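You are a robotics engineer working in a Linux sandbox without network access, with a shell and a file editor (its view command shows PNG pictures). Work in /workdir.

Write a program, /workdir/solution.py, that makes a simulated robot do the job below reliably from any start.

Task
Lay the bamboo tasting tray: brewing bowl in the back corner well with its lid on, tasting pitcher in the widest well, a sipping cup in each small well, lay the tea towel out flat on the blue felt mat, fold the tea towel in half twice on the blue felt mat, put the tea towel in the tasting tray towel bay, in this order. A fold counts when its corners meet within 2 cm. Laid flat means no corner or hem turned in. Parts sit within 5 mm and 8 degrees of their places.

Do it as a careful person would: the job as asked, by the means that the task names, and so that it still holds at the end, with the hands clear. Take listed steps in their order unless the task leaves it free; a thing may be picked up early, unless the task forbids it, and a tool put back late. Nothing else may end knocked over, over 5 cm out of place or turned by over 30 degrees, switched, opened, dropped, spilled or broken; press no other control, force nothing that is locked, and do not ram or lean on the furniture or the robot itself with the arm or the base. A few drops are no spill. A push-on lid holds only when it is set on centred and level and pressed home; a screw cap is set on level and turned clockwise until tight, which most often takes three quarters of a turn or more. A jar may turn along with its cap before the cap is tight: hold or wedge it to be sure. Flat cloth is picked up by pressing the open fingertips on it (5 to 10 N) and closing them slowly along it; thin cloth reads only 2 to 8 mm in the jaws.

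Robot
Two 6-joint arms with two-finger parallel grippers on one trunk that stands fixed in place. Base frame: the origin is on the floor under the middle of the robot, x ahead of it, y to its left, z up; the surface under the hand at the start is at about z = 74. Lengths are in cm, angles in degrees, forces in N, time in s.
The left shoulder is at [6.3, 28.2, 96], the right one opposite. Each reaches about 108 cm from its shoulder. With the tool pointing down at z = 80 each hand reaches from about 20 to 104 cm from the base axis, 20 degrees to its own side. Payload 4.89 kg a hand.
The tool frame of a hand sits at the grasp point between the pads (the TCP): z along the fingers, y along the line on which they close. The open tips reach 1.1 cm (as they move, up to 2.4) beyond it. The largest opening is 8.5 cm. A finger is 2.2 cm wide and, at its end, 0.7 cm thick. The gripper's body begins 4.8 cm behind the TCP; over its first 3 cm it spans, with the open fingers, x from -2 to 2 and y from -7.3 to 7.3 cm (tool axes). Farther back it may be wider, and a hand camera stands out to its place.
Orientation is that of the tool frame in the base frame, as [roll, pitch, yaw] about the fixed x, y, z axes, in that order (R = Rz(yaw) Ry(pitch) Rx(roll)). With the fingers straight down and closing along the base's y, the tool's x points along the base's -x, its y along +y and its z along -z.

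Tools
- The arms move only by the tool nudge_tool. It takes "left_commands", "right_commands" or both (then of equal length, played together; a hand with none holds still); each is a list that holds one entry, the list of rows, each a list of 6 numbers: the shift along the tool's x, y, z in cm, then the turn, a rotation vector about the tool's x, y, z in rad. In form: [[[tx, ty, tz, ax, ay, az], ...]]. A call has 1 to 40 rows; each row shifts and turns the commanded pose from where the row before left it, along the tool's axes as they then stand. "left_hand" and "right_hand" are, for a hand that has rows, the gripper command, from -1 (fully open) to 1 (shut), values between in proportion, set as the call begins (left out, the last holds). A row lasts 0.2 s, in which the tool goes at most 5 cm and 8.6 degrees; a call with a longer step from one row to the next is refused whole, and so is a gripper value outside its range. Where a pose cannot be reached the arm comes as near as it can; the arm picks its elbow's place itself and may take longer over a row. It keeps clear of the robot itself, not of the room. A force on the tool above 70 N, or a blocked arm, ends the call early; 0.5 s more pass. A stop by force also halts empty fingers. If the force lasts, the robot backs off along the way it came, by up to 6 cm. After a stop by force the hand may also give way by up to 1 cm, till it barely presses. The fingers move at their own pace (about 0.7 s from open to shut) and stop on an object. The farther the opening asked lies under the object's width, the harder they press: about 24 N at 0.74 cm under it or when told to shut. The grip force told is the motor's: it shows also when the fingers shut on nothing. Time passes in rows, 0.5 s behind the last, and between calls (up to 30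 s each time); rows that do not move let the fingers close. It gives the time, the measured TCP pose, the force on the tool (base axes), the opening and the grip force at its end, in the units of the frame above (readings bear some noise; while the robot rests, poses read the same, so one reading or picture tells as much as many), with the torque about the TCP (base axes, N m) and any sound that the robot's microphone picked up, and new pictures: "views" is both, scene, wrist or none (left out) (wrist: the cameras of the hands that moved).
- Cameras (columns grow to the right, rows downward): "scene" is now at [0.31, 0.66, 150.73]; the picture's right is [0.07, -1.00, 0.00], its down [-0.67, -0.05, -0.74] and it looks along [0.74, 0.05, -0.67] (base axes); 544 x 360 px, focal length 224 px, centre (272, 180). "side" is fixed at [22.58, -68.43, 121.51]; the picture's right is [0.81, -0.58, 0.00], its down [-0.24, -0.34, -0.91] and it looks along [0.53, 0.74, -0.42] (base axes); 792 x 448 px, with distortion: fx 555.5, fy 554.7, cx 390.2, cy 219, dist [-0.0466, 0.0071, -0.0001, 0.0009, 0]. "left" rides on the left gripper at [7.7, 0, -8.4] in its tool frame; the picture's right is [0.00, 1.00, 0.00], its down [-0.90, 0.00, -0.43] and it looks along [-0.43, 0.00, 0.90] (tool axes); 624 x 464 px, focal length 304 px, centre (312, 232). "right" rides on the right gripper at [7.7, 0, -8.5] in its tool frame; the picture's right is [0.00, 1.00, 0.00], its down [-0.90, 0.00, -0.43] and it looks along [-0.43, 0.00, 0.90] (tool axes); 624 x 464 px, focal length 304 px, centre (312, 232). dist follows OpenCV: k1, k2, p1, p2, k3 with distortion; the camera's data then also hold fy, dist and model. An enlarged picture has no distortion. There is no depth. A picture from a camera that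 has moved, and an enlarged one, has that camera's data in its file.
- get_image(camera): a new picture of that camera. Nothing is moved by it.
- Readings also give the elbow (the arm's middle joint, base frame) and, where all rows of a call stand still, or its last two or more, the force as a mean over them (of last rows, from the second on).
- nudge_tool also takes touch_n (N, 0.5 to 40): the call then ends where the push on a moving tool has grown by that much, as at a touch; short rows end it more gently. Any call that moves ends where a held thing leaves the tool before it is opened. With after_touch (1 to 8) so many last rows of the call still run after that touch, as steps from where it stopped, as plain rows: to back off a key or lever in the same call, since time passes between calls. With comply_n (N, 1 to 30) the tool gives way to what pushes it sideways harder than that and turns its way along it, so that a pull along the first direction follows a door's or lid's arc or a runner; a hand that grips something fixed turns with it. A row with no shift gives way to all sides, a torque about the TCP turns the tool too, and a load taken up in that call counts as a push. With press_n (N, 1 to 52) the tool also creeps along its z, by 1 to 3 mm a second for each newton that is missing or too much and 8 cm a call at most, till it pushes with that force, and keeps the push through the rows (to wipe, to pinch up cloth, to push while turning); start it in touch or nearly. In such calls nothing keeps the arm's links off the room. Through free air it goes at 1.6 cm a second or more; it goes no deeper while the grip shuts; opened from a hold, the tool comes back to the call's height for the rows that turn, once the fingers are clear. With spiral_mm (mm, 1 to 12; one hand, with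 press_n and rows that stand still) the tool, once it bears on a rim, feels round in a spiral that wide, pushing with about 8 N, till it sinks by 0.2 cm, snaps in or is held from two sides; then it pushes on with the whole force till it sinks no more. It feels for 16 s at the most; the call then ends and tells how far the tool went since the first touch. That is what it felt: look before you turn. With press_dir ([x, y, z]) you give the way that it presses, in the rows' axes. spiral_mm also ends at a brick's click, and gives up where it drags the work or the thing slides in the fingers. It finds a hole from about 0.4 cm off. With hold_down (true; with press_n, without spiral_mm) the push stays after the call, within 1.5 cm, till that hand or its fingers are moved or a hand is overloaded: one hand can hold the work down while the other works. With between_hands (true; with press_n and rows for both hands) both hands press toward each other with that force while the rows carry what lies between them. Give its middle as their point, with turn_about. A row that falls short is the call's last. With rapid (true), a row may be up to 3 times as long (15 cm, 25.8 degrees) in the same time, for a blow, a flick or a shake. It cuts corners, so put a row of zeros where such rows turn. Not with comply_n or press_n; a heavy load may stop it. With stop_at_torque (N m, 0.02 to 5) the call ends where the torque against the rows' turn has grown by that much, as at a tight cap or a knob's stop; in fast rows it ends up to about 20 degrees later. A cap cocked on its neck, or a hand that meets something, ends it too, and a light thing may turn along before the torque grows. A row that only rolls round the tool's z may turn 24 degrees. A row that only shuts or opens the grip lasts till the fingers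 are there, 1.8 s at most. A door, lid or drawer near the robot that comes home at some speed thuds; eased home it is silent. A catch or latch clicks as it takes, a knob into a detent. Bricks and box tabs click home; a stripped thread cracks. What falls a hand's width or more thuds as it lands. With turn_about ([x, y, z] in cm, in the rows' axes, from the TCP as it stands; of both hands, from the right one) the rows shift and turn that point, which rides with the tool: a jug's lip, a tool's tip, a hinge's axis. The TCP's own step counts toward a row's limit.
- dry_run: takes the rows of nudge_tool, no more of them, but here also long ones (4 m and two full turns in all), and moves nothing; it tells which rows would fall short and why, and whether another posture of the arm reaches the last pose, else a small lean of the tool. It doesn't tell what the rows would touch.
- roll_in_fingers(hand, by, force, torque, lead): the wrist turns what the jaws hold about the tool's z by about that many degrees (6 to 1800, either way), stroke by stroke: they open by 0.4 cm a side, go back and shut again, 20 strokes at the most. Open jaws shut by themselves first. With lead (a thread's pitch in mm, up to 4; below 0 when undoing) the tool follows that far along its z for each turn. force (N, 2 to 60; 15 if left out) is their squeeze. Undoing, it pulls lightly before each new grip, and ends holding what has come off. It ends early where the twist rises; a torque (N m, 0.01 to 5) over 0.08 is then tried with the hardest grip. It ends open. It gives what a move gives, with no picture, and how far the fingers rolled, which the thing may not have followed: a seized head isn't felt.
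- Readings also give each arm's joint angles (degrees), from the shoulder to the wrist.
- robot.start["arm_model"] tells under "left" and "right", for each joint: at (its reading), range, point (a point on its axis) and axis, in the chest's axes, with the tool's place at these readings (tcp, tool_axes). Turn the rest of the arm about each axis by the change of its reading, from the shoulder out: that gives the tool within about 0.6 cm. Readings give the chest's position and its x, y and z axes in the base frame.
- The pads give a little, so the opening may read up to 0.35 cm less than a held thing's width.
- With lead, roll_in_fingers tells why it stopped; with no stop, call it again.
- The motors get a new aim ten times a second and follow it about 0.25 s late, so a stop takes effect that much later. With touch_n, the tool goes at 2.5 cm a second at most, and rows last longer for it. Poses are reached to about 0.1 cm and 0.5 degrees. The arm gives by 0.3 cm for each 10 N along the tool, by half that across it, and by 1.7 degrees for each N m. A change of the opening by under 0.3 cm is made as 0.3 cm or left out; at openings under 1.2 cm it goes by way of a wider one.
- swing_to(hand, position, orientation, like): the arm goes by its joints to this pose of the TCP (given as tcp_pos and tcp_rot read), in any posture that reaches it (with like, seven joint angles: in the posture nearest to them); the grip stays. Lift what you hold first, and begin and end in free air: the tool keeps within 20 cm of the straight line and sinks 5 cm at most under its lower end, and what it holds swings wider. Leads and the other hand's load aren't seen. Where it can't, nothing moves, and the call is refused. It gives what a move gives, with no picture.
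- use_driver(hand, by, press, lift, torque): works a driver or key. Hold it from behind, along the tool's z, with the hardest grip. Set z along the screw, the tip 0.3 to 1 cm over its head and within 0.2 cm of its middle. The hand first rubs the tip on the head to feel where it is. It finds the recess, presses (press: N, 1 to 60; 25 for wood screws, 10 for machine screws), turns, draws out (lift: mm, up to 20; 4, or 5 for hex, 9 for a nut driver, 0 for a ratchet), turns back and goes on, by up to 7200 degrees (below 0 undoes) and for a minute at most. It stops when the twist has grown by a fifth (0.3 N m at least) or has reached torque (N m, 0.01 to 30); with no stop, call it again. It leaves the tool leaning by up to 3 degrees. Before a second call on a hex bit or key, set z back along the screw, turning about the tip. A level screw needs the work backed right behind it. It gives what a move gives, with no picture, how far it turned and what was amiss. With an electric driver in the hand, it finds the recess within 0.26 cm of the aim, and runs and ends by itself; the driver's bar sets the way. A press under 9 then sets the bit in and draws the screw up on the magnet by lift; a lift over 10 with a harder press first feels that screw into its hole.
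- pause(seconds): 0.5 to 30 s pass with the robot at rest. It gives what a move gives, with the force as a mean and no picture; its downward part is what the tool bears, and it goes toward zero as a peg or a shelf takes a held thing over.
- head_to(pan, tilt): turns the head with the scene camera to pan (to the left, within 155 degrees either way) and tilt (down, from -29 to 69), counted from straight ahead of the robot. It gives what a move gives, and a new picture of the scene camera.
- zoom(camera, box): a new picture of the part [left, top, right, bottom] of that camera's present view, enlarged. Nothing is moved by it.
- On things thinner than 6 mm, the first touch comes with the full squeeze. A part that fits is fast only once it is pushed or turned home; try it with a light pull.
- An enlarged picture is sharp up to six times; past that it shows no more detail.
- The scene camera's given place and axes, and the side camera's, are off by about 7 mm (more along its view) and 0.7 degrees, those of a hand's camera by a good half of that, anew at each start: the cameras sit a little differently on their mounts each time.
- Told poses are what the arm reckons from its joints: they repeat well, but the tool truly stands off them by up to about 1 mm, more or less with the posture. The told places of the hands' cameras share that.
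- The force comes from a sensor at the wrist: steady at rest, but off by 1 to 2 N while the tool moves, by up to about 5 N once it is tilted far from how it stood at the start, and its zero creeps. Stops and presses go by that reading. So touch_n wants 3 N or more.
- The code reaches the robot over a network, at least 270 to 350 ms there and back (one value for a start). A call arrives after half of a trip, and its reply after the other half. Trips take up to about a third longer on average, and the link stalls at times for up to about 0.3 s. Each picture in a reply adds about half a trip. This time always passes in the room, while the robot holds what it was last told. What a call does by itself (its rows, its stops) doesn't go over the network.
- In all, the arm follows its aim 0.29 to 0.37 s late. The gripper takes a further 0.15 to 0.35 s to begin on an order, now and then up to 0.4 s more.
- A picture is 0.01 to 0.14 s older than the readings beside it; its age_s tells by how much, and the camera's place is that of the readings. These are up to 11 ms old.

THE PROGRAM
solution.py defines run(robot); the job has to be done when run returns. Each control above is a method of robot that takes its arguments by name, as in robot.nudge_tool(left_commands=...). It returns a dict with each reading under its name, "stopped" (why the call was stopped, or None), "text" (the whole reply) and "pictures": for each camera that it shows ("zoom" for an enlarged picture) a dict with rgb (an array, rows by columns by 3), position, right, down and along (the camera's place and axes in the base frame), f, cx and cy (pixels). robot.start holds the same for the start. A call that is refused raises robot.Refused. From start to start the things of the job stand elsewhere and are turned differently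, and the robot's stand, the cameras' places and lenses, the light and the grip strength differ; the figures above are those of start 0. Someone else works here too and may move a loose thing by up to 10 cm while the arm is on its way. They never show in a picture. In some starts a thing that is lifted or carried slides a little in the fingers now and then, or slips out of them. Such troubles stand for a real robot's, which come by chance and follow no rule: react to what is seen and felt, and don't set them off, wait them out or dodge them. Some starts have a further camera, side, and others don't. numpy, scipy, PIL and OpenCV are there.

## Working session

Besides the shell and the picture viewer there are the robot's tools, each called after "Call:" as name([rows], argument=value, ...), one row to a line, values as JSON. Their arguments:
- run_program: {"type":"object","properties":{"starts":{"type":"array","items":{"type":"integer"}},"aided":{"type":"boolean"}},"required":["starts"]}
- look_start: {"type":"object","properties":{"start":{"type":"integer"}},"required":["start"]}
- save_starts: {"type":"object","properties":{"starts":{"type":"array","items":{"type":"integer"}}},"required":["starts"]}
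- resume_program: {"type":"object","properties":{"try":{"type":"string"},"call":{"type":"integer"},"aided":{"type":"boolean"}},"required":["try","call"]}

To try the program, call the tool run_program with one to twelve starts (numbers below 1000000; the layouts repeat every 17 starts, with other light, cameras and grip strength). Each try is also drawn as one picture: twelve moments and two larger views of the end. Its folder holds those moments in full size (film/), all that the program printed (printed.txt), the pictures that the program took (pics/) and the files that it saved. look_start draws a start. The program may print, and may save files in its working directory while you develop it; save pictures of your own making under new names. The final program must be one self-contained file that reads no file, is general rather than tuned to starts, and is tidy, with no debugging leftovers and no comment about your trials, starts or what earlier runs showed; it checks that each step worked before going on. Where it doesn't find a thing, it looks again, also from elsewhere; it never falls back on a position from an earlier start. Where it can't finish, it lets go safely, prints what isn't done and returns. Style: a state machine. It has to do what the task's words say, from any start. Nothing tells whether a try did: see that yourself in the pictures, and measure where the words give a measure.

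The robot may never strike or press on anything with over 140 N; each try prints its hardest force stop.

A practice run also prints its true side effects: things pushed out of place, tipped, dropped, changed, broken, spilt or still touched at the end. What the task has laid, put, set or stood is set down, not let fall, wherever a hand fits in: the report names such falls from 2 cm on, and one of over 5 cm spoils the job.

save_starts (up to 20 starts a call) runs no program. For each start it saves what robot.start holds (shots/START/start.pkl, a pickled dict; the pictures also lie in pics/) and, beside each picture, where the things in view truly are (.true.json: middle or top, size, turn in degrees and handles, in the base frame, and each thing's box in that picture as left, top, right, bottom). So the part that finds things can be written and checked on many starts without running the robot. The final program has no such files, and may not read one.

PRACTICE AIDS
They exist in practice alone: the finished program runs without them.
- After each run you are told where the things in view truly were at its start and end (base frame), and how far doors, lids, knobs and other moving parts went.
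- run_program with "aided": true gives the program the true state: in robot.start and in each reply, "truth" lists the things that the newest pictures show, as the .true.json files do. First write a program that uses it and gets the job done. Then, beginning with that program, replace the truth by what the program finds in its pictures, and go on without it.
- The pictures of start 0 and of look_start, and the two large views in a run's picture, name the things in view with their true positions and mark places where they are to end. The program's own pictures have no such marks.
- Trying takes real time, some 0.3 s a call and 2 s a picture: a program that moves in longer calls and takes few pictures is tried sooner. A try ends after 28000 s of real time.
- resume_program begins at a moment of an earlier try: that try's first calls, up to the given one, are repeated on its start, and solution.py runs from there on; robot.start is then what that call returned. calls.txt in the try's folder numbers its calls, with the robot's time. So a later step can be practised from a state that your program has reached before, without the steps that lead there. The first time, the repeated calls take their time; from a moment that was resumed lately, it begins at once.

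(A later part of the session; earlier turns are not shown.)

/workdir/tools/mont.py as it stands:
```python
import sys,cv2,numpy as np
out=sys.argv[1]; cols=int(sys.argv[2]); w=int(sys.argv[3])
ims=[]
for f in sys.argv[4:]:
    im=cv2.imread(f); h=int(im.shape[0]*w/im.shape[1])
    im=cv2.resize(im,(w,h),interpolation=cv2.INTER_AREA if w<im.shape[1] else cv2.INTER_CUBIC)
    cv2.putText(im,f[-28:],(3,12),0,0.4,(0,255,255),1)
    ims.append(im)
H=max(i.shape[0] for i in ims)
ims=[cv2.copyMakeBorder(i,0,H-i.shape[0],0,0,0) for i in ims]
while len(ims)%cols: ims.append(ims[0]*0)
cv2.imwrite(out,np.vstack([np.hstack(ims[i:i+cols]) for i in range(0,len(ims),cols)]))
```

Call:
run_program(starts=[0,1,2,3,4,5,6,7,8,9,10,11], aided=true)

```text
start 0: the program ran to its end; ended at 158 s after 79 calls; force stops 0; side effects: none; picture: runs/017_start0/film.png
truly, at the start (base frame, cm): bamboo tasting tray middle [73.7, 30.3, 75.1], turned -91.0 degrees; brewing bowl middle [91.9, 48.8, 76.4], turned -7.0 degrees; tasting pitcher middle [90.9, 25.2, 76.4], turned -3.0 degrees; sipping cup middle [91.5, 16.2, 75.4], turned 2.0 degrees; sipping cup middle [104.1, 18.1, 75.4], turned -13.0 degrees; brewing bowl lid middle [96.8, 34.3, 75.3], turned 4.0 degrees; tea towel middle [77.4, -31.9, 75.4], its own corners [[80.0, -33.5, 74.1], [85.5, -37.3, 74.1], [72.6, -39.1, 74.1], [66.9, -22.2, 74.7]], 37% lying open; blue felt mat top [81.0, -5.5, 74.4], turned -90.0 degrees; tasting tray towel bay top [73.6, 23.5, 74.6], turned -91.0 degrees; bamboo size sign middle [74.0, -56.0, 80.9], turned -85.0 degrees
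truly, at the end (base frame, cm): bamboo tasting tray middle [73.7, 30.3, 75.1], turned -91.0 degrees; brewing bowl middle [91.9, 48.8, 76.4], turned -7.0 degrees; tasting pitcher middle [90.9, 25.2, 76.4], turned -3.0 degrees; sipping cup middle [91.5, 16.2, 75.4], turned 2.0 degrees; sipping cup middle [104.1, 18.1, 75.4], turned -13.0 degrees; brewing bowl lid middle [96.8, 34.3, 75.3], turned 4.0 degrees; tea towel middle [73.6, -8.5, 74.6], its own corners [[63.0, 5.5, 75.2], [63.7, -21.0, 75.2], [87.1, -21.7, 76.2], [87.9, 5.0, 74.5]], 89% lying open; blue felt mat top [81.0, -5.5, 74.4], turned -90.0 degrees; tasting tray towel bay top [73.6, 23.5, 74.6], turned -91.0 degrees

start 1: the program ran to its end; ended at 143 s after 76 calls; force stops 0; side effects: none; picture: runs/017_start1/film.png
truly, at the start (base frame, cm): bamboo tasting tray middle [72.2, 36.6, 75.1], turned -86.0 degrees; brewing bowl middle [93.8, 48.5, 76.4], turned 17.0 degrees; tasting pitcher middle [94.2, 27.5, 76.4], turned -7.0 degrees; sipping cup middle [89.0, 16.7, 75.4], turned 9.0 degrees; sipping cup middle [104.8, 15.4, 75.4], turned -21.0 degrees; brewing bowl lid middle [96.0, 35.7, 75.3], turned 3.0 degrees; tea towel middle [77.4, -31.9, 75.4], its own corners [[80.0, -33.5, 74.1], [85.5, -37.3, 74.1], [72.6, -39.1, 74.1], [66.9, -22.2, 74.7]], 37% lying open; blue felt mat top [81.0, -5.5, 74.4], turned -90.0 degrees; tasting tray towel bay top [72.7, 29.8, 74.6], turned -86.0 degrees; bamboo size sign middle [74.0, -56.0, 80.9], turned -85.0 degrees; folded green t-shirt middle [74.3, -55.7, 77.1], turned -89.0 degrees; folded green t-shirt middle [75.4, -56.4, 75.0], turned -91.0 degrees
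truly, at the end (base frame, cm): bamboo tasting tray middle [72.2, 36.6, 75.1], turned -86.0 degrees; brewing bowl middle [93.8, 48.5, 76.4], turned 17.0 degrees; tasting pitcher middle [94.2, 27.5, 76.4], turned -7.0 degrees; sipping cup middle [89.0, 16.7, 75.4], turned 9.0 degrees; sipping cup middle [104.8, 15.4, 75.4], turned -21.0 degrees; brewing bowl lid middle [96.0, 35.7, 75.3], turned 3.0 degrees; tea towel middle [72.5, -5.9, 74.5], its own corners [[62.5, 8.1, 75.3], [62.8, -19.0, 74.7], [85.6, -18.6, 76.8], [86.9, 7.6, 74.5]], 88% lying open; blue felt mat top [81.0, -5.5, 74.4], turned -90.0 degrees; tasting tray towel bay top [72.7, 29.8, 74.6], turned -86.0 degrees

start 2: the program ran to its end; ended at 123 s after 69 calls; force stops 0; side effects: none; picture: runs/017_start2/film.png
truly, at the start (base frame, cm): bamboo tasting tray middle [74.0, 32.7, 75.1], turned -86.0 degrees; brewing bowl middle [93.2, 45.3, 76.4], turned 11.0 degrees; tasting pitcher middle [94.6, 27.7, 76.4], turned -10.0 degrees; sipping cup middle [90.8, 19.5, 75.4], turned -14.0 degrees; sipping cup middle [101.0, 17.4, 75.4], turned 21.0 degrees; brewing bowl lid middle [96.8, 35.9, 75.3], turned 2.0 degrees; tea towel middle [77.4, -31.9, 75.4], its own corners [[80.0, -33.5, 74.1], [85.5, -37.3, 74.1], [72.6, -39.1, 74.1], [66.9, -22.2, 74.7]], 37% lying open; blue felt mat top [81.0, -5.5, 74.4], turned -90.0 degrees; tasting tray towel bay top [74.4, 25.9, 74.6], turned -86.0 degrees
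truly, at the end (base frame, cm): bamboo tasting tray middle [74.0, 32.7, 75.1], turned -86.0 degrees; brewing bowl middle [93.2, 45.3, 76.4], turned 11.0 degrees; tasting pitcher middle [94.6, 27.7, 76.4], turned -10.0 degrees; sipping cup middle [90.8, 19.5, 75.4], turned -14.0 degrees; sipping cup middle [101.0, 17.4, 75.4], turned 21.0 degrees; brewing bowl lid middle [96.8, 35.9, 75.3], turned 2.0 degrees; tea towel middle [79.0, -9.2, 74.9], its own corners [[65.6, 4.8, 75.8], [64.7, -22.4, 74.9], [89.8, -17.5, 76.5], [94.4, 2.6, 75.5]], 86% lying open; blue felt mat top [81.0, -5.5, 74.4], turned -90.0 degrees; tasting tray towel bay top [74.4, 25.9, 74.6], turned -86.0 degrees

start 3: the program ran to its end; ended at 134 s after 72 calls; force stops 0; side effects: none; picture: runs/017_start3/film.png
truly, at the start (base frame, cm): bamboo tasting tray middle [72.8, 36.4, 75.1], turned -96.0 degrees; brewing bowl middle [94.2, 49.5, 76.4], turned -22.0 degrees; tasting pitcher middle [92.6, 27.2, 76.4], turned -4.0 degrees; sipping cup middle [91.0, 15.9, 75.4], turned 3.0 degrees; sipping cup middle [103.6, 7.7, 75.4], turned -34.0 degrees; brewing bowl lid middle [95.3, 38.0, 75.3], turned -14.0 degrees; tea towel middle [77.4, -31.9, 75.4], its own corners [[80.0, -33.5, 74.1], [85.5, -37.3, 74.1], [72.6, -39.1, 74.1], [66.9, -22.2, 74.7]], 37% lying open; blue felt mat top [81.0, -5.5, 74.4], turned -90.0 degrees; tasting tray towel bay top [72.1, 29.6, 74.6], turned -96.0 degrees; bamboo size sign middle [74.0, -56.0, 80.9], turned -85.0 degrees; folded green t-shirt middle [74.3, -55.7, 77.1], turned -89.0 degrees; folded green t-shirt middle [75.4, -56.4, 75.0], turned -91.0 degrees
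truly, at the end (base frame, cm): bamboo tasting tray middle [72.8, 36.4, 75.1], turned -96.0 degrees; brewing bowl middle [94.2, 49.5, 76.4], turned -22.0 degrees; tasting pitcher middle [92.6, 27.2, 76.4], turned -4.0 degrees; sipping cup middle [91.0, 15.9, 75.4], turned 3.0 degrees; sipping cup middle [103.6, 7.7, 75.4], turned -34.0 degrees; brewing bowl lid middle [95.3, 38.0, 75.3], turned -14.0 degrees; tea towel middle [73.6, -5.6, 74.6], its own corners [[63.9, 8.3, 74.7], [63.7, -18.9, 74.8], [87.3, -18.8, 76.3], [88.0, 7.9, 74.5]], 90% lying open; blue felt mat top [81.0, -5.5, 74.4], turned -90.0 degrees; tasting tray towel bay top [72.1, 29.6, 74.6], turned -96.0 degrees

start 4: the program ran to its end; ended at 90 s after 46 calls; force stops 0; side effects: tt towel is still touched; picture: runs/017_start4/film.png
truly, at the start (base frame, cm): bamboo tasting tray middle [71.6, 35.5, 75.1], turned -88.0 degrees; brewing bowl middle [101.4, 36.8, 76.4], turned -3.0 degrees; tasting pitcher middle [87.8, 26.3, 76.4], turned 12.0 degrees; sipping cup middle [91.0, 16.3, 75.4], turned 5.0 degrees; sipping cup middle [96.4, 24.9, 75.4], turned -22.0 degrees; brewing bowl lid middle [91.4, 40.0, 75.3], turned 3.0 degrees; tea towel middle [77.4, -31.9, 75.4], its own corners [[80.0, -33.5, 74.1], [85.5, -37.3, 74.1], [72.6, -39.1, 74.1], [66.9, -22.2, 74.7]], 37% lying open; blue felt mat top [81.0, -5.5, 74.4], turned -90.0 degrees; tasting tray towel bay top [71.8, 28.7, 74.6], turned -88.0 degrees; bamboo size sign middle [74.0, -56.0, 80.9], turned -85.0 degrees; folded green t-shirt middle [74.3, -55.7, 77.1], turned -89.0 degrees; folded green t-shirt middle [75.4, -56.4, 75.0], turned -91.0 degrees
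truly, at the end (base frame, cm): bamboo tasting tray middle [71.6, 35.5, 75.1], turned -88.0 degrees; brewing bowl middle [101.4, 36.8, 76.4], turned -3.0 degrees; tasting pitcher middle [87.8, 26.3, 76.4], turned 12.0 degrees; sipping cup middle [91.0, 16.3, 75.4], turned 5.0 degrees; sipping cup middle [96.4, 24.9, 75.4], turned -22.0 degrees; brewing bowl lid middle [91.4, 40.0, 75.3], turned 3.0 degrees; tea towel middle [74.8, -6.9, 75.0], its own corners [[88.0, 5.6, 74.5], [86.5, -21.4, 74.5], [63.8, -14.9, 74.5], [63.9, 6.4, 74.5]], 77% lying open; blue felt mat top [81.0, -5.5, 74.4], turned -90.0 degrees; tasting tray towel bay top [71.8, 28.7, 74.6], turned -88.0 degrees; lacquer tray middle [94.5, -55.0, 74.6], turned -90.0 degrees; folded green t-shirt middle [74.3, -55.7, 77.1], turned -89.0 degrees; folded green t-shirt middle [75.4, -56.4, 75.0], turned -91.0 degrees; bamboo size sign middle [74.0, -56.0, 80.9], turned -85.0 degrees

start 5: the program ran to its end; ended at 102 s after 51 calls; force stops 0; side effects: tt towel is still touched; picture: runs/017_start5/film.png
truly, at the start (base frame, cm): bamboo tasting tray middle [73.3, 36.4, 75.1], turned -94.0 degrees; brewing bowl middle [97.3, 47.7, 76.4], turned 16.0 degrees; tasting pitcher middle [94.0, 28.0, 76.4], turned 0.0 degrees; sipping cup middle [91.6, 17.1, 75.4], turned 4.0 degrees; sipping cup middle [100.4, 19.0, 75.4], turned 5.0 degrees; brewing bowl lid middle [97.5, 35.9, 75.3], turned 3.0 degrees; tea towel middle [77.4, -31.9, 75.4], its own corners [[80.0, -33.5, 74.1], [85.5, -37.3, 74.1], [72.6, -39.1, 74.1], [66.9, -22.2, 74.7]], 37% lying open; blue felt mat top [81.0, -5.5, 74.4], turned -90.0 degrees; tasting tray towel bay top [72.8, 29.6, 74.6],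 turned -94.0 degrees
truly, at the end (base frame, cm): bamboo tasting tray middle [73.3, 36.4, 75.1], turned -94.0 degrees; brewing bowl middle [97.3, 47.7, 76.4], turned 16.0 degrees; tasting pitcher middle [94.0, 28.0, 76.4], turned 0.0 degrees; sipping cup middle [91.6, 17.1, 75.4], turned 4.0 degrees; sipping cup middle [100.4, 19.0, 75.4], turned 5.0 degrees; brewing bowl lid middle [97.5, 35.9, 75.3], turned 3.0 degrees; tea towel middle [74.9, -6.3, 74.9], its own corners [[87.9, 6.9, 74.9], [86.6, -20.1, 74.5], [63.8, -14.9, 74.5], [64.2, 5.2, 74.5]], 77% lying open; blue felt mat top [81.0, -5.5, 74.4], turned -90.0 degrees; tasting tray towel bay top [72.8, 29.6, 74.6], turned -94.0 degrees; lacquer tray middle [94.5, -55.0, 74.6], turned -90.0 degrees; folded green t-shirt middle [74.3, -55.7, 77.1], turned -89.0 degrees; folded green t-shirt middle [75.4, -56.4, 75.0], turned -91.0 degrees; bamboo size sign middle [74.0, -56.0, 80.9], turned -85.0 degrees

start 6: the program ran to its end; ended at 134 s after 76 calls; force stops 0; side effects: none; picture: runs/017_start6/film.png
truly, at the start (base frame, cm): bamboo tasting tray middle [72.8, 34.3, 75.1], turned -91.0 degrees; brewing bowl middle [97.0, 44.5, 76.4], turned -24.0 degrees; tasting pitcher middle [93.6, 26.7, 76.4], turned 4.0 degrees; sipping cup middle [89.1, 18.6, 75.4], turned -23.0 degrees; sipping cup middle [103.5, 18.4, 75.4], turned -5.0 degrees; brewing bowl lid middle [95.8, 35.2, 75.3], turned 4.0 degrees; tea towel middle [77.4, -31.9, 75.4], its own corners [[80.0, -33.5, 74.1], [85.5, -37.3, 74.1], [72.6, -39.1, 74.1], [66.9, -22.2, 74.7]], 37% lying open; blue felt mat top [81.0, -5.5, 74.4], turned -90.0 degrees; tasting tray towel bay top [72.6, 27.5, 74.6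], turned -91.0 degrees; bamboo size sign middle [74.0, -56.0, 80.9], turned -85.0 degrees; folded green t-shirt middle [74.3, -55.7, 77.1], turned -89.0 degrees
truly, at the end (base frame, cm): bamboo tasting tray middle [72.8, 34.3, 75.1], turned -91.0 degrees; brewing bowl middle [97.0, 44.5, 76.4], turned -24.0 degrees; tasting pitcher middle [93.6, 26.7, 76.4], turned 4.0 degrees; sipping cup middle [89.1, 18.6, 75.4], turned -23.0 degrees; sipping cup middle [103.5, 18.4, 75.4], turned -5.0 degrees; brewing bowl lid middle [95.8, 35.2, 75.3], turned 4.0 degrees; tea towel middle [74.5, -9.1, 74.8], its own corners [[63.7, 5.9, 76.3], [71.3, -17.8, 75.4], [87.4, -20.1, 75.7], [89.2, 1.6, 75.3]], 68% lying open; blue felt mat top [81.0, -5.5, 74.4], turned -90.0 degrees; tasting tray towel bay top [72.6, 27.5, 74.6], turned -91.0 degrees

start 7: the program ran to its end; ended at 95 s after 49 calls; force stops 0; side effects: tt towel is still touched; picture: runs/017_start7/film.png
truly, at the start (base frame, cm): bamboo tasting tray middle [74.0, 35.4, 75.1], turned -88.0 degrees; brewing bowl middle [92.3, 44.0, 76.4], turned 4.0 degrees; tasting pitcher middle [91.5, 27.5, 76.4], turned -6.0 degrees; sipping cup middle [90.3, 15.4, 75.4], turned -2.0 degrees; sipping cup middle [104.9, 16.1, 75.4], turned 22.0 degrees; brewing bowl lid middle [94.0, 35.7, 75.3], turned -6.0 degrees; tea towel middle [77.4, -31.9, 75.4], its own corners [[80.0, -33.5, 74.1], [85.5, -37.3, 74.1], [72.6, -39.1, 74.1], [66.9, -22.2, 74.7]], 37% lying open; blue felt mat top [81.0, -5.5, 74.4], turned -90.0 degrees; tasting tray towel bay top [74.2, 28.6, 74.6], turned -88.0 degrees
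truly, at the end (base frame, cm): bamboo tasting tray middle [74.0, 35.4, 75.1], turned -88.0 degrees; brewing bowl middle [92.3, 44.0, 76.4], turned 4.0 degrees; tasting pitcher middle [91.5, 27.5, 76.4], turned -6.0 degrees; sipping cup middle [90.3, 15.4, 75.4], turned -2.0 degrees; sipping cup middle [104.9, 16.1, 75.4], turned 22.0 degrees; brewing bowl lid middle [94.0, 35.7, 75.3], turned -6.0 degrees; tea towel middle [74.8, -7.6, 74.9], its own corners [[90.9, 3.9, 74.5], [86.9, -21.0, 74.5], [62.6, -15.1, 74.4], [63.7, 6.6, 74.5]], 84% lying open; blue felt mat top [81.0, -5.5, 74.4], turned -90.0 degrees; tasting tray towel bay top [74.2, 28.6, 74.6], turned -88.0 degrees; lacquer tray middle [94.5, -55.0, 74.6], turned -90.0 degrees; folded green t-shirt middle [74.3, -55.7, 77.1], turned -89.0 degrees; folded green t-shirt middle [75.4, -56.4, 75.0], turned -91.0 degrees; bamboo size sign middle [74.0, -56.0, 80.9], turned -85.0 degrees

start 8: the program ran to its end; ended at 123 s after 72 calls; force stops 0; side effects: none; picture: runs/017_start8/film.png
truly, at the start (base frame, cm): bamboo tasting tray middle [74.0, 32.0, 75.1], turned -90.0 degrees; brewing bowl middle [96.0, 47.1, 76.4], turned -3.0 degrees; tasting pitcher middle [91.9, 27.1, 76.4], turned -2.0 degrees; sipping cup middle [91.3, 14.8, 75.4], turned -3.0 degrees; sipping cup middle [100.4, 12.9, 75.4], turned 26.0 degrees; brewing bowl lid middle [92.5, 35.7, 75.3], turned 27.0 degrees; tea towel middle [77.4, -31.9, 75.4], its own corners [[80.0, -33.5, 74.1], [85.5, -37.3, 74.1], [72.6, -39.1, 74.1], [66.9, -22.2, 74.7]], 37% lying open; blue felt mat top [81.0, -5.5, 74.4], turned -90.0 degrees; tasting tray towel bay top [74.0, 25.2, 74.6], turned -90.0 degrees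; bamboo size sign middle [74.0, -56.0, 80.9], turned -85.0 degrees; folded green t-shirt middle [74.3, -55.7, 77.1], turned -89.0 degrees; folded green t-shirt middle [75.4, -56.4, 75.0], turned -91.0 degrees
truly, at the end (base frame, cm): bamboo tasting tray middle [74.0, 32.0, 75.1], turned -90.0 degrees; brewing bowl middle [96.0, 47.1, 76.4], turned -3.0 degrees; tasting pitcher middle [91.9, 27.1, 76.4], turned -2.0 degrees; sipping cup middle [91.3, 14.8, 75.4], turned -3.0 degrees; sipping cup middle [100.4, 12.9, 75.4], turned 26.0 degrees; brewing bowl lid middle [92.5, 35.7, 75.3], turned 27.0 degrees; tea towel middle [76.2, -8.0, 74.7], its own corners [[60.7, 4.1, 74.2], [62.1, -21.4, 75.2], [90.5, -19.0, 76.9], [89.8, 6.0, 74.5]], 93% lying open; blue felt mat top [81.0, -5.5, 74.4], turned -90.0 degrees; tasting tray towel bay top [74.0, 25.2, 74.6], turned -90.0 degrees

start 9: the program ran to its end; ended at 139 s after 76 calls; force stops 0; side effects: none; picture: runs/017_start9/film.png
truly, at the start (base frame, cm): bamboo tasting tray middle [74.6, 33.8, 75.1], turned -89.0 degrees; brewing bowl middle [97.5, 47.7, 76.4], turned -1.0 degrees; tasting pitcher middle [94.3, 27.3, 76.4], turned -4.0 degrees; sipping cup middle [91.3, 14.4, 75.4], turned -11.0 degrees; sipping cup middle [101.4, 19.7, 75.4], turned -2.0 degrees; brewing bowl lid middle [91.2, 39.7, 75.3], turned 1.0 degrees; tea towel middle [77.4, -31.9, 75.4], its own corners [[80.0, -33.5, 74.1], [85.5, -37.3, 74.1], [72.6, -39.1, 74.1], [66.9, -22.2, 74.7]], 37% lying open; blue felt mat top [81.0, -5.5, 74.4], turned -90.0 degrees; tasting tray towel bay top [74.7, 27.0, 74.6], turned -89.0 degrees
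truly, at the end (base frame, cm): bamboo tasting tray middle [74.6, 33.8, 75.1], turned -89.0 degrees; brewing bowl middle [97.5, 47.7, 76.4], turned -1.0 degrees; tasting pitcher middle [94.3, 27.3, 76.4], turned -4.0 degrees; sipping cup middle [91.3, 14.4, 75.4], turned -11.0 degrees; sipping cup middle [101.4, 19.7, 75.4], turned -2.0 degrees; brewing bowl lid middle [91.2, 39.7, 75.3], turned 1.0 degrees; tea towel middle [76.9, -4.2, 74.6], its own corners [[62.3, 9.1, 75.6], [64.2, -16.7, 76.4], [91.2, -17.1, 76.3], [91.2, 9.4, 74.5]], 97% lying open; blue felt mat top [81.0, -5.5, 74.4], turned -90.0 degrees; tasting tray towel bay top [74.7, 27.0, 74.6], turned -89.0 degrees

start 10: the program ran to its end; ended at 101 s after 49 calls; force stops 0; side effects: none; picture: runs/017_start10/film.png
truly, at the start (base frame, cm): bamboo tasting tray middle [72.3, 32.0, 75.1], turned -94.0 degrees; brewing bowl middle [94.5, 45.7, 76.4], turned 5.0 degrees; tasting pitcher middle [90.5, 24.4, 76.4], turned -9.0 degrees; sipping cup middle [89.6, 16.9, 75.4], turned -2.0 degrees; sipping cup middle [99.0, 15.8, 75.4], turned 11.0 degrees; brewing bowl lid middle [96.7, 35.4, 75.3], turned -15.0 degrees; tea towel middle [77.4, -31.9, 75.4], its own corners [[80.0, -33.5, 74.1], [85.5, -37.3, 74.1], [72.6, -39.1, 74.1], [66.9, -22.2, 74.7]], 37% lying open; blue felt mat top [81.0, -5.5, 74.4], turned -90.0 degrees; tasting tray towel bay top [71.8, 25.2, 74.6], turned -94.0 degrees
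truly, at the end (base frame, cm): bamboo tasting tray middle [72.3, 32.0, 75.1], turned -94.0 degrees; brewing bowl middle [94.5, 45.7, 76.4], turned 5.0 degrees; tasting pitcher middle [90.5, 24.4, 76.4], turned -9.0 degrees; sipping cup middle [89.6, 16.9, 75.4], turned -2.0 degrees; sipping cup middle [99.0, 15.8, 75.4], turned 11.0 degrees; brewing bowl lid middle [96.7, 35.4, 75.3], turned -15.0 degrees; tea towel middle [76.3, -6.7, 74.9], its own corners [[91.4, 5.9, 74.5], [89.1, -15.4, 74.5], [66.5, -15.1, 74.9], [65.9, 7.1, 74.5]], 78% lying open; blue felt mat top [81.0, -5.5, 74.4], turned -90.0 degrees; tasting tray towel bay top [71.8, 25.2, 74.6], turned -94.0 degrees; lacquer tray middle [94.5, -55.0, 74.6], turned -90.0 degrees; folded green t-shirt middle [74.3, -55.7, 77.1], turned -89.0 degrees; folded green t-shirt middle [75.4, -56.4, 75.0], turned -91.0 degrees; bamboo size sign middle [74.0, -56.0, 80.9], turned -85.0 degrees

start 11: the program ran to its end; ended at 98 s after 49 calls; force stops 0; side effects: none; picture: runs/017_start11/film.png
truly, at the start (base frame, cm): bamboo tasting tray middle [73.4, 36.6, 75.1], turned -89.0 degrees; brewing bowl middle [98.4, 43.9, 76.4], turned 2.0 degrees; tasting pitcher middle [94.1, 27.2, 76.4], turned -5.0 degrees; sipping cup middle [90.1, 15.4, 75.4], turned -16.0 degrees; sipping cup middle [102.1, 9.8, 75.4], turned -13.0 degrees; brewing bowl lid middle [90.5, 35.5, 75.3], turned 1.0 degrees; tea towel middle [77.4, -31.9, 75.4], its own corners [[80.0, -33.5, 74.1], [85.5, -37.3, 74.1], [72.6, -39.1, 74.1], [66.9, -22.2, 74.7]], 37% lying open; blue felt mat top [81.0, -5.5, 74.4], turned -90.0 degrees; tasting tray towel bay top [73.6, 29.8, 74.6], turned -89.0 degrees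; bamboo size sign middle [74.0, -56.0, 80.9], turned -85.0 degrees; folded green t-shirt middle [74.3, -55.7, 77.1], turned -89.0 degrees; folded green t-shirt middle [75.4, -56.4, 75.0], turned -91.0 degrees
truly, at the end (base frame, cm): bamboo tasting tray middle [73.4, 36.6, 75.1], turned -89.0 degrees; brewing bowl middle [98.4, 43.9, 76.4], turned 2.0 degrees; tasting pitcher middle [94.1, 27.2, 76.4], turned -5.0 degrees; sipping cup middle [90.1, 15.4, 75.4], turned -16.0 degrees; sipping cup middle [102.1, 9.8, 75.4], turned -13.0 degrees; brewing bowl lid middle [90.5, 35.5, 75.3], turned 1.0 degrees; tea towel middle [74.6, -6.3, 74.8], its own corners [[89.8, 6.5, 74.5], [86.9, -20.8, 74.5], [62.1, -14.8, 74.3], [63.7, 6.6, 74.5]], 83% lying open; blue felt mat top [81.0, -5.5, 74.4], turned -90.0 degrees; tasting tray towel bay top [73.6, 29.8, 74.6], turned -89.0 degrees; lacquer tray middle [94.5, -55.0, 74.6], turned -90.0 degrees; folded green t-shirt middle [74.3, -55.7, 77.1], turned -89.0 degrees; folded green t-shirt middle [75.4, -56.4, 75.0], turned -91.0 degrees; bamboo size sign middle [74.0, -56.0, 80.9], turned -85.0 degrees
```

```bash
cd /workdir && for s in 0 1 2 3 4 5 6 7 8 9 10 11; do echo "== $s"; grep -E "VARIANT|^PINCH|RESQ|LOST|FAILP|HANG|LOOK|WIPE" runs/017_start$s/log.txt | tr '\n' '|' | sed -e 's/|LOOK/\nLOOK/g; s/|HANG/\nHANG/g' | cut -c1-260; echo; done; python tools/mont.py out/m.png 6 330 $(for s in 0 1 2 3 6 8 9; do ls runs/017_start$s/v_*; done; for s in 4 5 7 10 11; do ls runs/017_start$s/v_*; done)
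```

```text
== 0
VARIANT back 3.6 2.1|PINCH left 0.23 6.7|RESQ 2 0.23 6.7 -> 0.2 23.3|PINCH right 0.41 6.7|RESQ 2 0.41 6.7 -> 0.35 16.5
HANG 21.582409045435796 [[75.8, 3.7, 80.1], [77.0, -17.6, 82.9], [78.1, -15.1, 103.8], [77.0, 7.0, 104.2]] 106.6 [ 77.97   5.61 105.35] [ 78.05 -16.7  105.35] 0.2 23.6 0.35 16.7
LOOK 37 it1 area 580 [76.66 -6.09] -3.1 [25.33 24.04] True own [[89.7, 5.3, 74.5], [87.6, -16.3, 74.5], [63.9, -15.0, 74.5], [64.0, 6.4, 74.5]] 0.75 77.5|PINCH left 0.23 9.4|RESQ 2 0.23 9.4 -> 0.2 23.9|PINCH right 0.23 8.8|RESQ 2 0.23 8.8 -> 0.23 23.9
HANG 17.511364012677753 [[78.0, 6.0, 105.3], [82.6, -17.4, 103.7], [77.8, -17.8, 81.1], [76.3, 5.0, 80.3]] 106.7 [ 77.95   4.42 105.51] [ 78.03 -15.41 105.42] 0.2 23.8 0.23 23.8
LOOK 71 it2 area 615 [79.56 -8.71] -3.3 [25.41 26.51] True own [[68.7, 5.4, 75.3], [69.9, -20.0, 76.2], [90.3, -17.9, 76.9], [89.9, 4.0, 74.5]] 0.78 77.0|WIPE 0 66.8524808883667
LOOK 79 it3 area 678 [74.95 -8.57] -0.8 [26.33 27.11] True own [[63.0, 5.5, 75.2], [63.7, -21.0, 75.2], [87.1, -21.7, 76.2], [87.9, 5.0, 74.5]] 0.89 76.2|

== 1
VARIANT press 3.6 2.1|PINCH left 0.24 6.6|RESQ 2 0.24 6.6 -> 0.19 21.0|PINCH right 0.36 20.9
HANG 21.605398968406252 [[77.6, 3.5, 80.2], [76.5, -17.2, 83.5], [77.9, -15.3, 103.9], [77.2, 7.0, 104.1]] 106.7 [ 77.98   5.65 105.44] [ 78.03 -16.7  105.4 ] 0.19 20.7 0.31 20.7
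LOOK 36 it1 area 598 [76.11 -7.18] -4.8 [25.28 26.24] True own [[89.5, 5.4, 74.5], [85.7, -21.8, 74.5], [63.6, -15.1, 74.5], [64.0, 6.4, 74.5]] 0.79 77.3|PINCH left 0.29 2.5|RESQ 2 0.29 2.5 -> 0.19 20.6|PINCH right 0.24 20.9
HANG 24.216927458323184 [[78.0, 8.7, 104.9], [78.1, -19.1, 103.8], [79.8, -16.4, 81.0], [76.0, 7.6, 80.2]] 106.7 [ 77.96   7.45 105.43] [ 78.01 -18.37 105.39] 0.19 20.8 0.24 21.0
LOOK 68 it2 area 632 [79.55 -5.76] -0.7 [26.35 26.38] True own [[68.5, 8.2, 76.0], [68.8, -18.9, 74.7], [91.2, -17.9, 77.0], [89.0, 7.0, 74.5]] 0.82 77.5|WIPE 1 66.37843704223633
LOOK 76 it3 area 678 [73.54 -5.75] -0.1 [26.66 26.62] True own [[62.5, 8.1, 75.3], [62.8, -19.0, 74.7], [85.6, -18.6, 76.8], [86.9, 7.6, 74.5]] 0.88 76.8|

== 2
VARIANT drop 3.6 1.5|PINCH left 0.2 35.4|PINCH right 0.31 35.5
HANG 21.313339935199274 [[75.5, 3.0, 80.2], [85.0, -16.4, 84.1], [77.9, -15.1, 103.9], [77.3, 7.1, 104.1]] 106.8 [ 78.02   5.65 105.38] [ 77.97 -16.6  105.44] 0.2 36.1 0.31 35.9
LOOK 32 it1 area 581 [76.74 -6.53] -5.3 [26.23 24.59] True own [[91.0, 4.9, 74.5], [88.0, -15.8, 74.5], [65.6, -14.9, 75.0], [65.7, 7.2, 74.5]] 0.76 77.4|PINCH left 0.23 35.7|PINCH right 0.23 9.6|RESQ 2 0.23 9.6 -> 0.16 35.9
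HANG 17.197062556869444 [[78.1, 5.2, 105.6], [81.9, -17.5, 101.9], [77.0, -19.4, 80.8], [78.7, 3.1, 78.9]] 106.9 [ 78.01   3.61 105.45] [ 78.08 -14.64 105.41] 0.23 35.1 0.16 35.6
LOOK 62 it2 area 615 [79.76 -8.93] -1.7 [28.8  25.42] True own [[66.7, 4.7, 76.0], [74.1, -17.8, 75.1], [90.0, -17.4, 76.3], [94.4, 2.7, 75.5]] 0.79 78.2|WIPE 2 65.36360740661621
LOOK 69 it3 area 668 [79.38 -9.52] -3.3 [29.24 26.59] True own [[65.6, 4.8, 75.8], [64.7, -22.4, 74.9], [89.8, -17.5, 76.5], [94.4, 2.6, 75.5]] 0.86 78.1|

== 3
VARIANT pressgo 3.6 1.5|PINCH left 0.21 30.5|PINCH right 0.39 8.4|RESQ 2 0.39 8.4 -> 0.36 22.3
HANG 21.45686899766943 [[76.5, 4.2, 80.3], [75.4, -18.5, 83.1], [78.3, -15.1, 103.9], [77.2, 7.1, 104.1]] 106.6 [ 77.98   5.68 105.42] [ 78.03 -16.66 105.37] 0.21 31.1 0.36 22.9
LOOK 36 it1 area 640 [75.27 -5.53] -7.7 [27.51 26.4 ] True own [[89.3, 6.7, 74.5], [87.1, -20.6, 74.5], [62.9, -15.0, 74.5], [64.4, 6.6, 74.5]] 0.81 77.2|PINCH left 0.24 30.8|PINCH right 0.24 13.4
HANG 24.24155421091604 [[78.1, 8.2, 105.3], [78.1, -19.0, 105.2], [79.5, -17.9, 79.0], [77.3, 7.9, 78.9]] 106.7 [ 78.05   6.89 105.36] [ 77.99 -17.91 105.44] 0.24 30.7 0.24 14.0
LOOK 64 it2 area 692 [80.66 -5.83] -0.3 [26.8  26.69] True own [[69.5, 8.0, 74.7], [69.1, -18.9, 75.0], [93.4, -18.7, 76.3], [93.9, 7.9, 74.5]] 0.9 76.3|WIPE 0 67.25644969940186
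LOOK 72 it3 area 694 [74.22 -5.86] -1.0 [27.15 26.59] True own [[63.9, 8.3, 74.7], [63.7, -18.9, 74.8], [87.3, -18.8, 76.3], [88.0, 7.9, 74.5]] 0.9 76.3|

== 4
VARIANT back 2.6 1.7|PINCH left 0.25 3.6|RESQ 2 0.25 3.6 -> 0.19 24.0|PINCH right 0.31 23.9
HANG 21.78857899004537 [[76.9, 4.1, 80.2], [77.1, -19.3, 83.2], [78.0, -15.1, 103.9], [76.9, 7.0, 104.2]] 106.9 [ 77.97   5.67 105.4 ] [ 78.04 -16.67 105.39] 0.19 23.6 0.31 23.8
LOOK 35 it1 area 622 [75.54 -6.95] -5.6 [25.95 26.69] True own [[89.6, 5.3, 74.5], [85.5, -21.9, 74.5], [63.8, -14.9, 74.5], [64.0, 6.4, 74.5]] 0.78 77.3|PINCH left 0.19 24.2|PINCH right 0.0 19.4|FAILPINCH|

== 5
VARIANT press 2.6 1.7|PINCH left 0.24 3.7|RESQ 2 0.24 3.7 -> 0.19 30.3|PINCH right 0.32 30.2
HANG 21.418818611426982 [[76.8, 3.3, 80.2], [75.6, -16.3, 83.7], [77.8, -15.3, 103.8], [77.0, 6.9, 104.2]] 106.7 [ 78.01   5.6  105.33] [ 77.93 -16.64 105.43] 0.19 30.7 0.32 30.4
LOOK 36 it1 area 619 [76.15 -5.18] -6.9 [25.82 26.68] True own [[89.5, 6.1, 74.5], [85.4, -20.7, 74.5], [63.8, -15.0, 74.5], [64.2, 5.2, 74.5]] 0.77 77.6|PINCH left 0.24 10.9|RESQ 2 0.24 10.9 -> 0.19 27.4|PINCH right 0.0 9.0|RESQ 2 0.0 9.0 -> 0.0 25.0|FAILPINC

== 6
VARIANT drop 2.6 1.0|PINCH left 0.2 42.4|PINCH right 0.41 9.3|RESQ 2 0.41 9.3 -> 0.32 31.8
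HANG 21.49533918488041 [[75.6, 4.0, 80.2], [84.2, -17.7, 83.6], [78.1, -15.1, 103.8], [77.3, 7.1, 104.1]] 106.7 [ 78.01   5.65 105.43] [ 78.04 -16.58 105.38] 0.2 42.9 0.32 31.8
LOOK 34 it1 area 560 [76.42 -5.43] -1.2 [25.53 24.05] True own [[90.2, 6.3, 74.5], [81.8, -14.2, 74.5], [66.0, -14.8, 74.8], [65.5, 7.3, 74.5]] 0.72 78.1|PINCH left 0.2 42.5|PINCH right 0.2 9.0|RESQ 2 0.2 9.0 -> 0.12 40.3
HANG 21.1277114332797 [[78.0, 6.4, 105.2], [80.0, -17.1, 97.4], [77.2, -18.5, 84.6], [78.3, -1.9, 80.3]] 106.3 [ 77.96   5.29 105.41] [ 77.98 -16.35 105.37] 0.2 42.6 0.12 39.9
LOOK 68 it2 area 473 [77.28 -8.19] -13.5 [25.78 23.51] True own [[68.3, 6.5, 75.6], [76.1, -18.4, 75.7], [87.8, -20.4, 74.5], [92.8, -1.8, 75.3]] 0.63 78.3|WIPE 0 64.39005661010742
LOOK 76 it3 area 525 [74.68 -8.41] -8.2 [27.79 23.73] True own [[63.7, 5.9, 76.3], [71.3, -17.8, 75.4], [87.4, -20.1, 75.7], [89.2, 1.6, 75.3]] 0.68 77.5|

== 7
VARIANT pressgo 2.6 1.0|PINCH left 0.23 5.3|RESQ 2 0.23 5.3 -> 0.2 23.9|PINCH right 0.41 3.7|RESQ 2 0.41 3.7 -> 0.35 15.2
HANG 21.96165099850407 [[77.2, 3.9, 80.2], [82.0, -20.2, 84.1], [78.2, -15.2, 104.0], [77.1, 7.1, 104.2]] 106.8 [ 77.99   5.76 105.38] [ 78.   -16.74 105.45] 0.2 23.5 0.35 15.4
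LOOK 38 it1 area 629 [75.77 -6.39] -7.2 [26.21 26.69] True own [[89.7, 5.6, 74.5], [86.3, -21.8, 74.5], [62.7, -15.0, 74.5], [63.7, 6.6, 74.5]] 0.82 77.3|PINCH left 0.0 17.7|PINCH right 0.17 23.4|FAILPINCH|

== 8
VARIANT back 3.6 0.8|PINCH left 0.25 5.5|RESQ 2 0.25 5.5 -> 0.22 26.3|PINCH right 0.32 25.9
HANG 21.78983553542634 [[77.0, 3.7, 80.3], [85.1, -16.8, 84.0], [77.9, -15.2, 104.0], [77.1, 7.1, 104.1]] 106.7 [ 77.95   5.66 105.4 ] [ 78.04 -16.65 105.38] 0.22 25.3 0.32 25.4
LOOK 35 it1 area 573 [75.82 -6.75] -3.9 [25.1  24.28] True own [[89.6, 4.9, 74.5], [86.8, -16.9, 74.5], [64.0, -15.1, 74.5], [64.4, 6.6, 74.5]] 0.74 77.6|PINCH left 0.14 25.7|PINCH right 0.25 25.7
HANG 17.548858364175903 [[77.1, 5.3, 104.9], [82.3, -17.4, 106.4], [78.0, -19.0, 79.5], [76.5, 4.4, 78.9]] 107.4 [ 77.99   4.53 105.41] [ 78.03 -15.59 105.36] 0.14 25.8 0.25 25.9
LOOK 65 it2 area 624 [81.53 -8.53] 2.2 [30.58 25.75] True own [[67.4, 4.8, 77.0], [67.1, -21.4, 76.1], [92.6, -17.3, 76.9], [91.1, 4.5, 74.5]] 0.79 77.9|WIPE 2 66.23432540893555
LOOK 72 it3 area 724 [76.15 -8.25] 2.9 [29.69 25.87] True own [[60.7, 4.1, 74.2], [62.1, -21.4, 75.2], [90.5, -19.0, 76.9], [89.8, 6.0, 74.5]] 0.93 76.9|

== 9
VARIANT press 3.6 0.8|PINCH left 0.23 5.4|RESQ 2 0.23 5.4 -> 0.21 30.0|PINCH right 0.32 31.0
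HANG 21.913626187608337 [[77.0, 3.8, 80.1], [84.5, -16.9, 83.5], [77.9, -15.2, 103.9], [77.0, 7.0, 104.1]] 106.7 [ 77.95   5.64 105.4 ] [ 78.01 -16.63 105.35] 0.21 30.4 0.32 31.0
LOOK 36 it1 area 615 [76.2  -5.66] -4.2 [24.94 26.98] True own [[89.5, 6.9, 74.5], [87.1, -20.4, 74.5], [63.8, -15.0, 74.5], [64.3, 6.5, 74.5]] 0.8 77.3|PINCH left 0.16 30.7|PINCH right 0.28 4.9|RESQ 2 0.28 4.9 -> 0.21 30.7
HANG 23.63391866011312 [[78.5, 7.6, 103.3], [78.1, -18.5, 105.3], [79.3, -17.0, 79.1], [77.9, 8.6, 79.3]] 106.7 [ 77.97   7.29 105.47] [ 77.98 -18.3  105.41] 0.16 31.1 0.21 30.5
LOOK 68 it2 area 761 [79.31 -4.32] -1.4 [29.   27.09] True own [[66.6, 8.4, 76.7], [65.5, -17.8, 76.1], [93.3, -18.0, 76.3], [93.9, 8.7, 74.5]] 0.96 76.7|WIPE 0 64.80952072143555
LOOK 76 it3 area 762 [76.68 -3.92] 1.8 [28.61 27.64] True own [[62.3, 9.1, 75.6], [64.2, -16.7, 76.4], [91.2, -17.1, 76.3], [91.2, 9.4, 74.5]] 0.97 76.4|

== 10
VARIANT drop 2.0 1.4|PINCH left 0.21 28.5|PINCH right 0.4 7.4|RESQ 2 0.4 7.4 -> 0.32 30.0
HANG 21.4645292470041 [[76.4, 3.4, 80.1], [77.0, -19.0, 83.4], [78.2, -15.1, 103.9], [77.3, 7.1, 104.0]] 106.8 [ 78.02   5.7  105.43] [ 77.98 -16.69 105.42] 0.21 28.9 0.32 30.0
LOOK 34 it1 area 610 [76.96 -5.44] -2.0 [26.6 24.6] True own [[91.1, 5.8, 74.5], [89.0, -15.5, 74.5], [66.5, -15.0, 74.8], [65.9, 7.1, 74.5]] 0.77 78.2|PINCH left 0.08 0.1|RESQ 2 0.08 0.1 -> 0.0 34.5|PINCH right 0.04 0.1|RESQ 2 0.04 0.1 -> 0.0 34.8|FAILPINCH|

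== 11
VARIANT pressgo 2.0 1.4|PINCH left 0.23 19.7|PINCH right 0.35 19.7
HANG 21.645977481824406 [[76.7, 3.9, 80.2], [74.8, -18.7, 83.3], [78.0, -15.1, 103.9], [77.2, 7.2, 104.1]] 106.9 [ 77.94   5.68 105.44] [ 77.96 -16.66 105.38] 0.23 19.8 0.35 19.5
LOOK 34 it1 area 646 [75.94 -5.44] -7.2 [26.32 26.98] True own [[89.6, 6.5, 74.5], [86.4, -20.7, 74.5], [62.1, -14.8, 74.3], [63.7, 6.6, 74.5]] 0.82 77.3|PINCH left 0.08 0.1|RESQ 2 0.08 0.1 -> 0.0 15.8|PINCH right 0.0 0.0|RESQ 2 0.0 0.0 -> 0.0 15.8|FAILPINCH|
```

View /workdir/out/m.png

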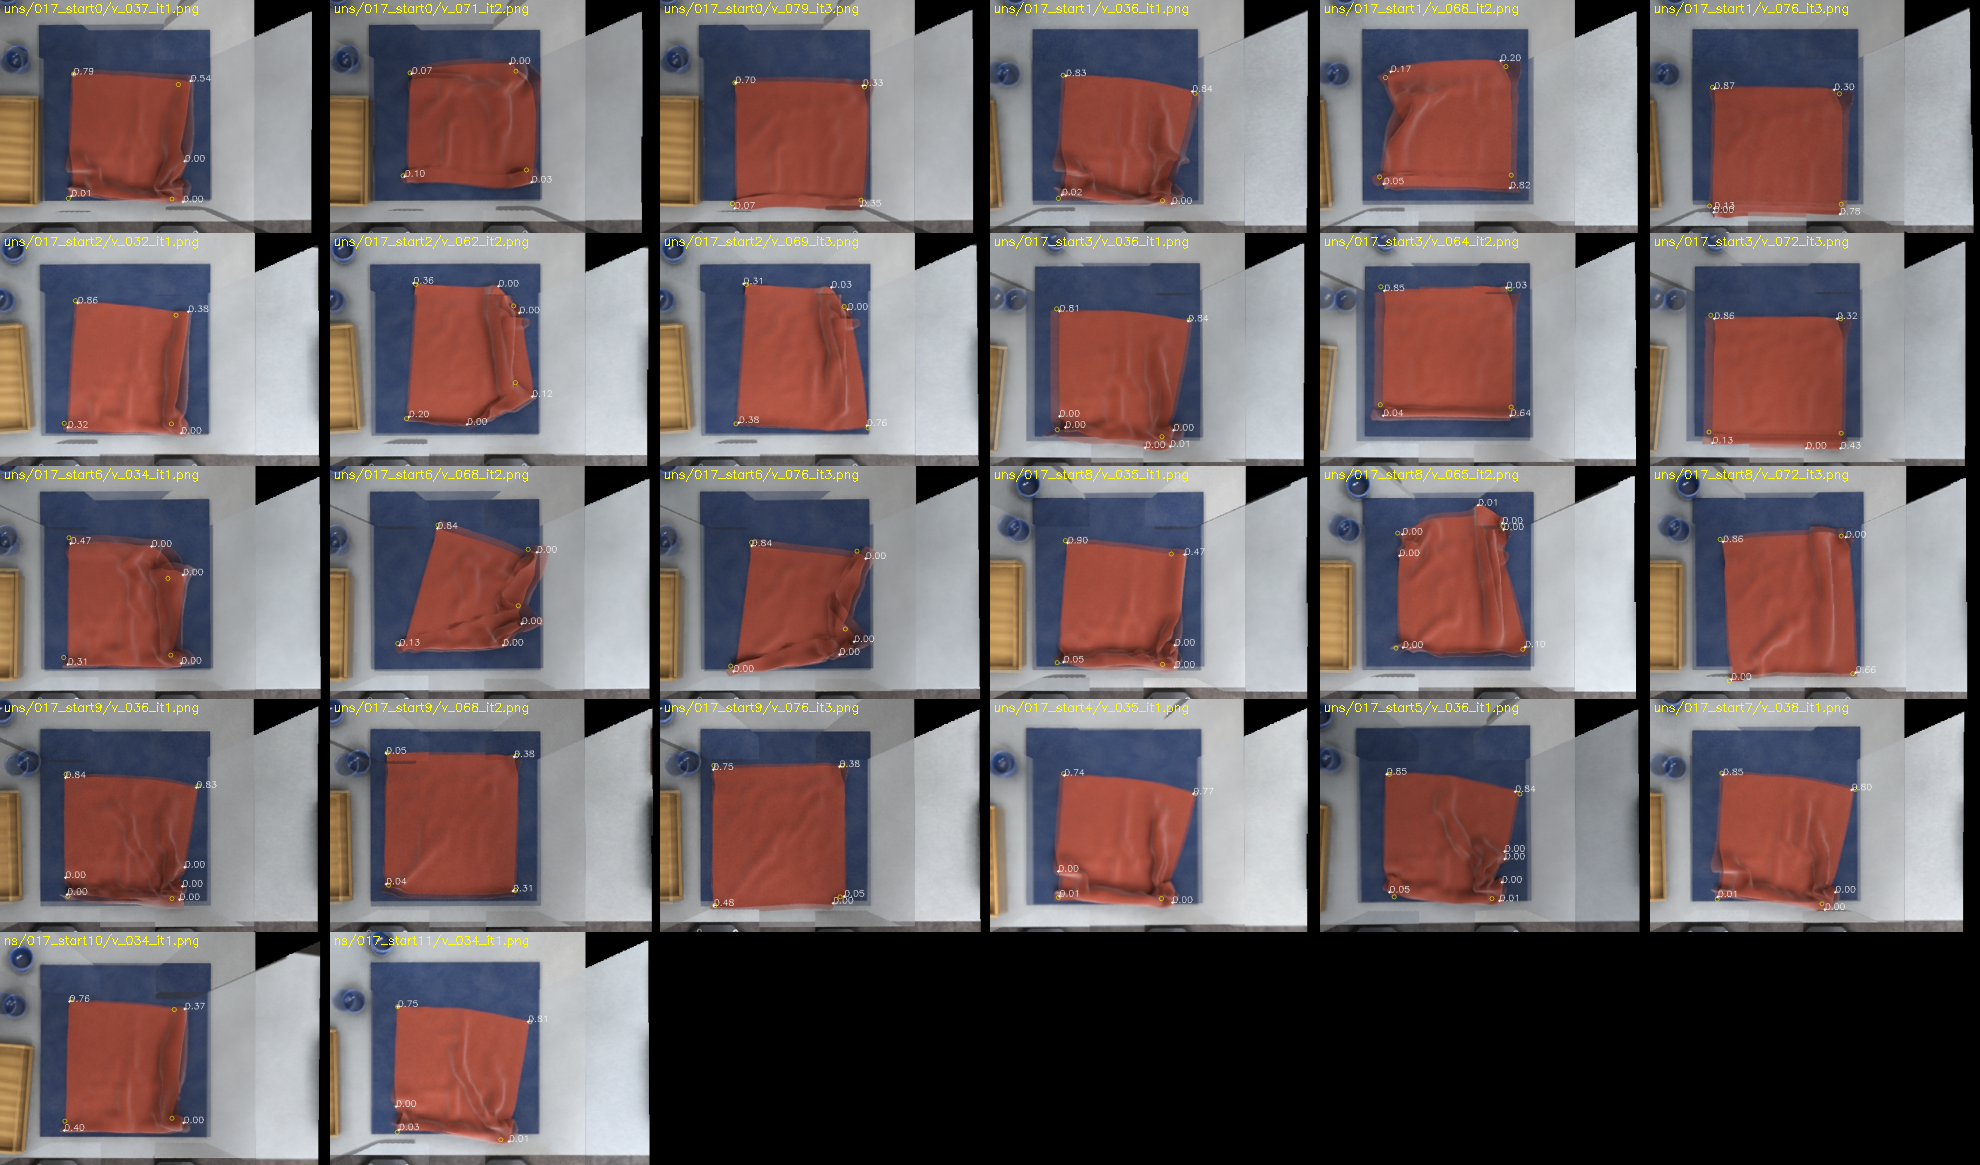

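```bash
cd /workdir && python tools/mont.py out/m.png 8 245 $(for s in 9 8 3 1; do ls runs/017_start$s/j_*_2*; done; for s in 9 3; do ls runs/017_start$s/j_*_1*; done; ls runs/017_start4/j_*_2* runs/017_start7/j_*_2* runs/017_start10/j_*_2*  )
```

```text
(no output)
```

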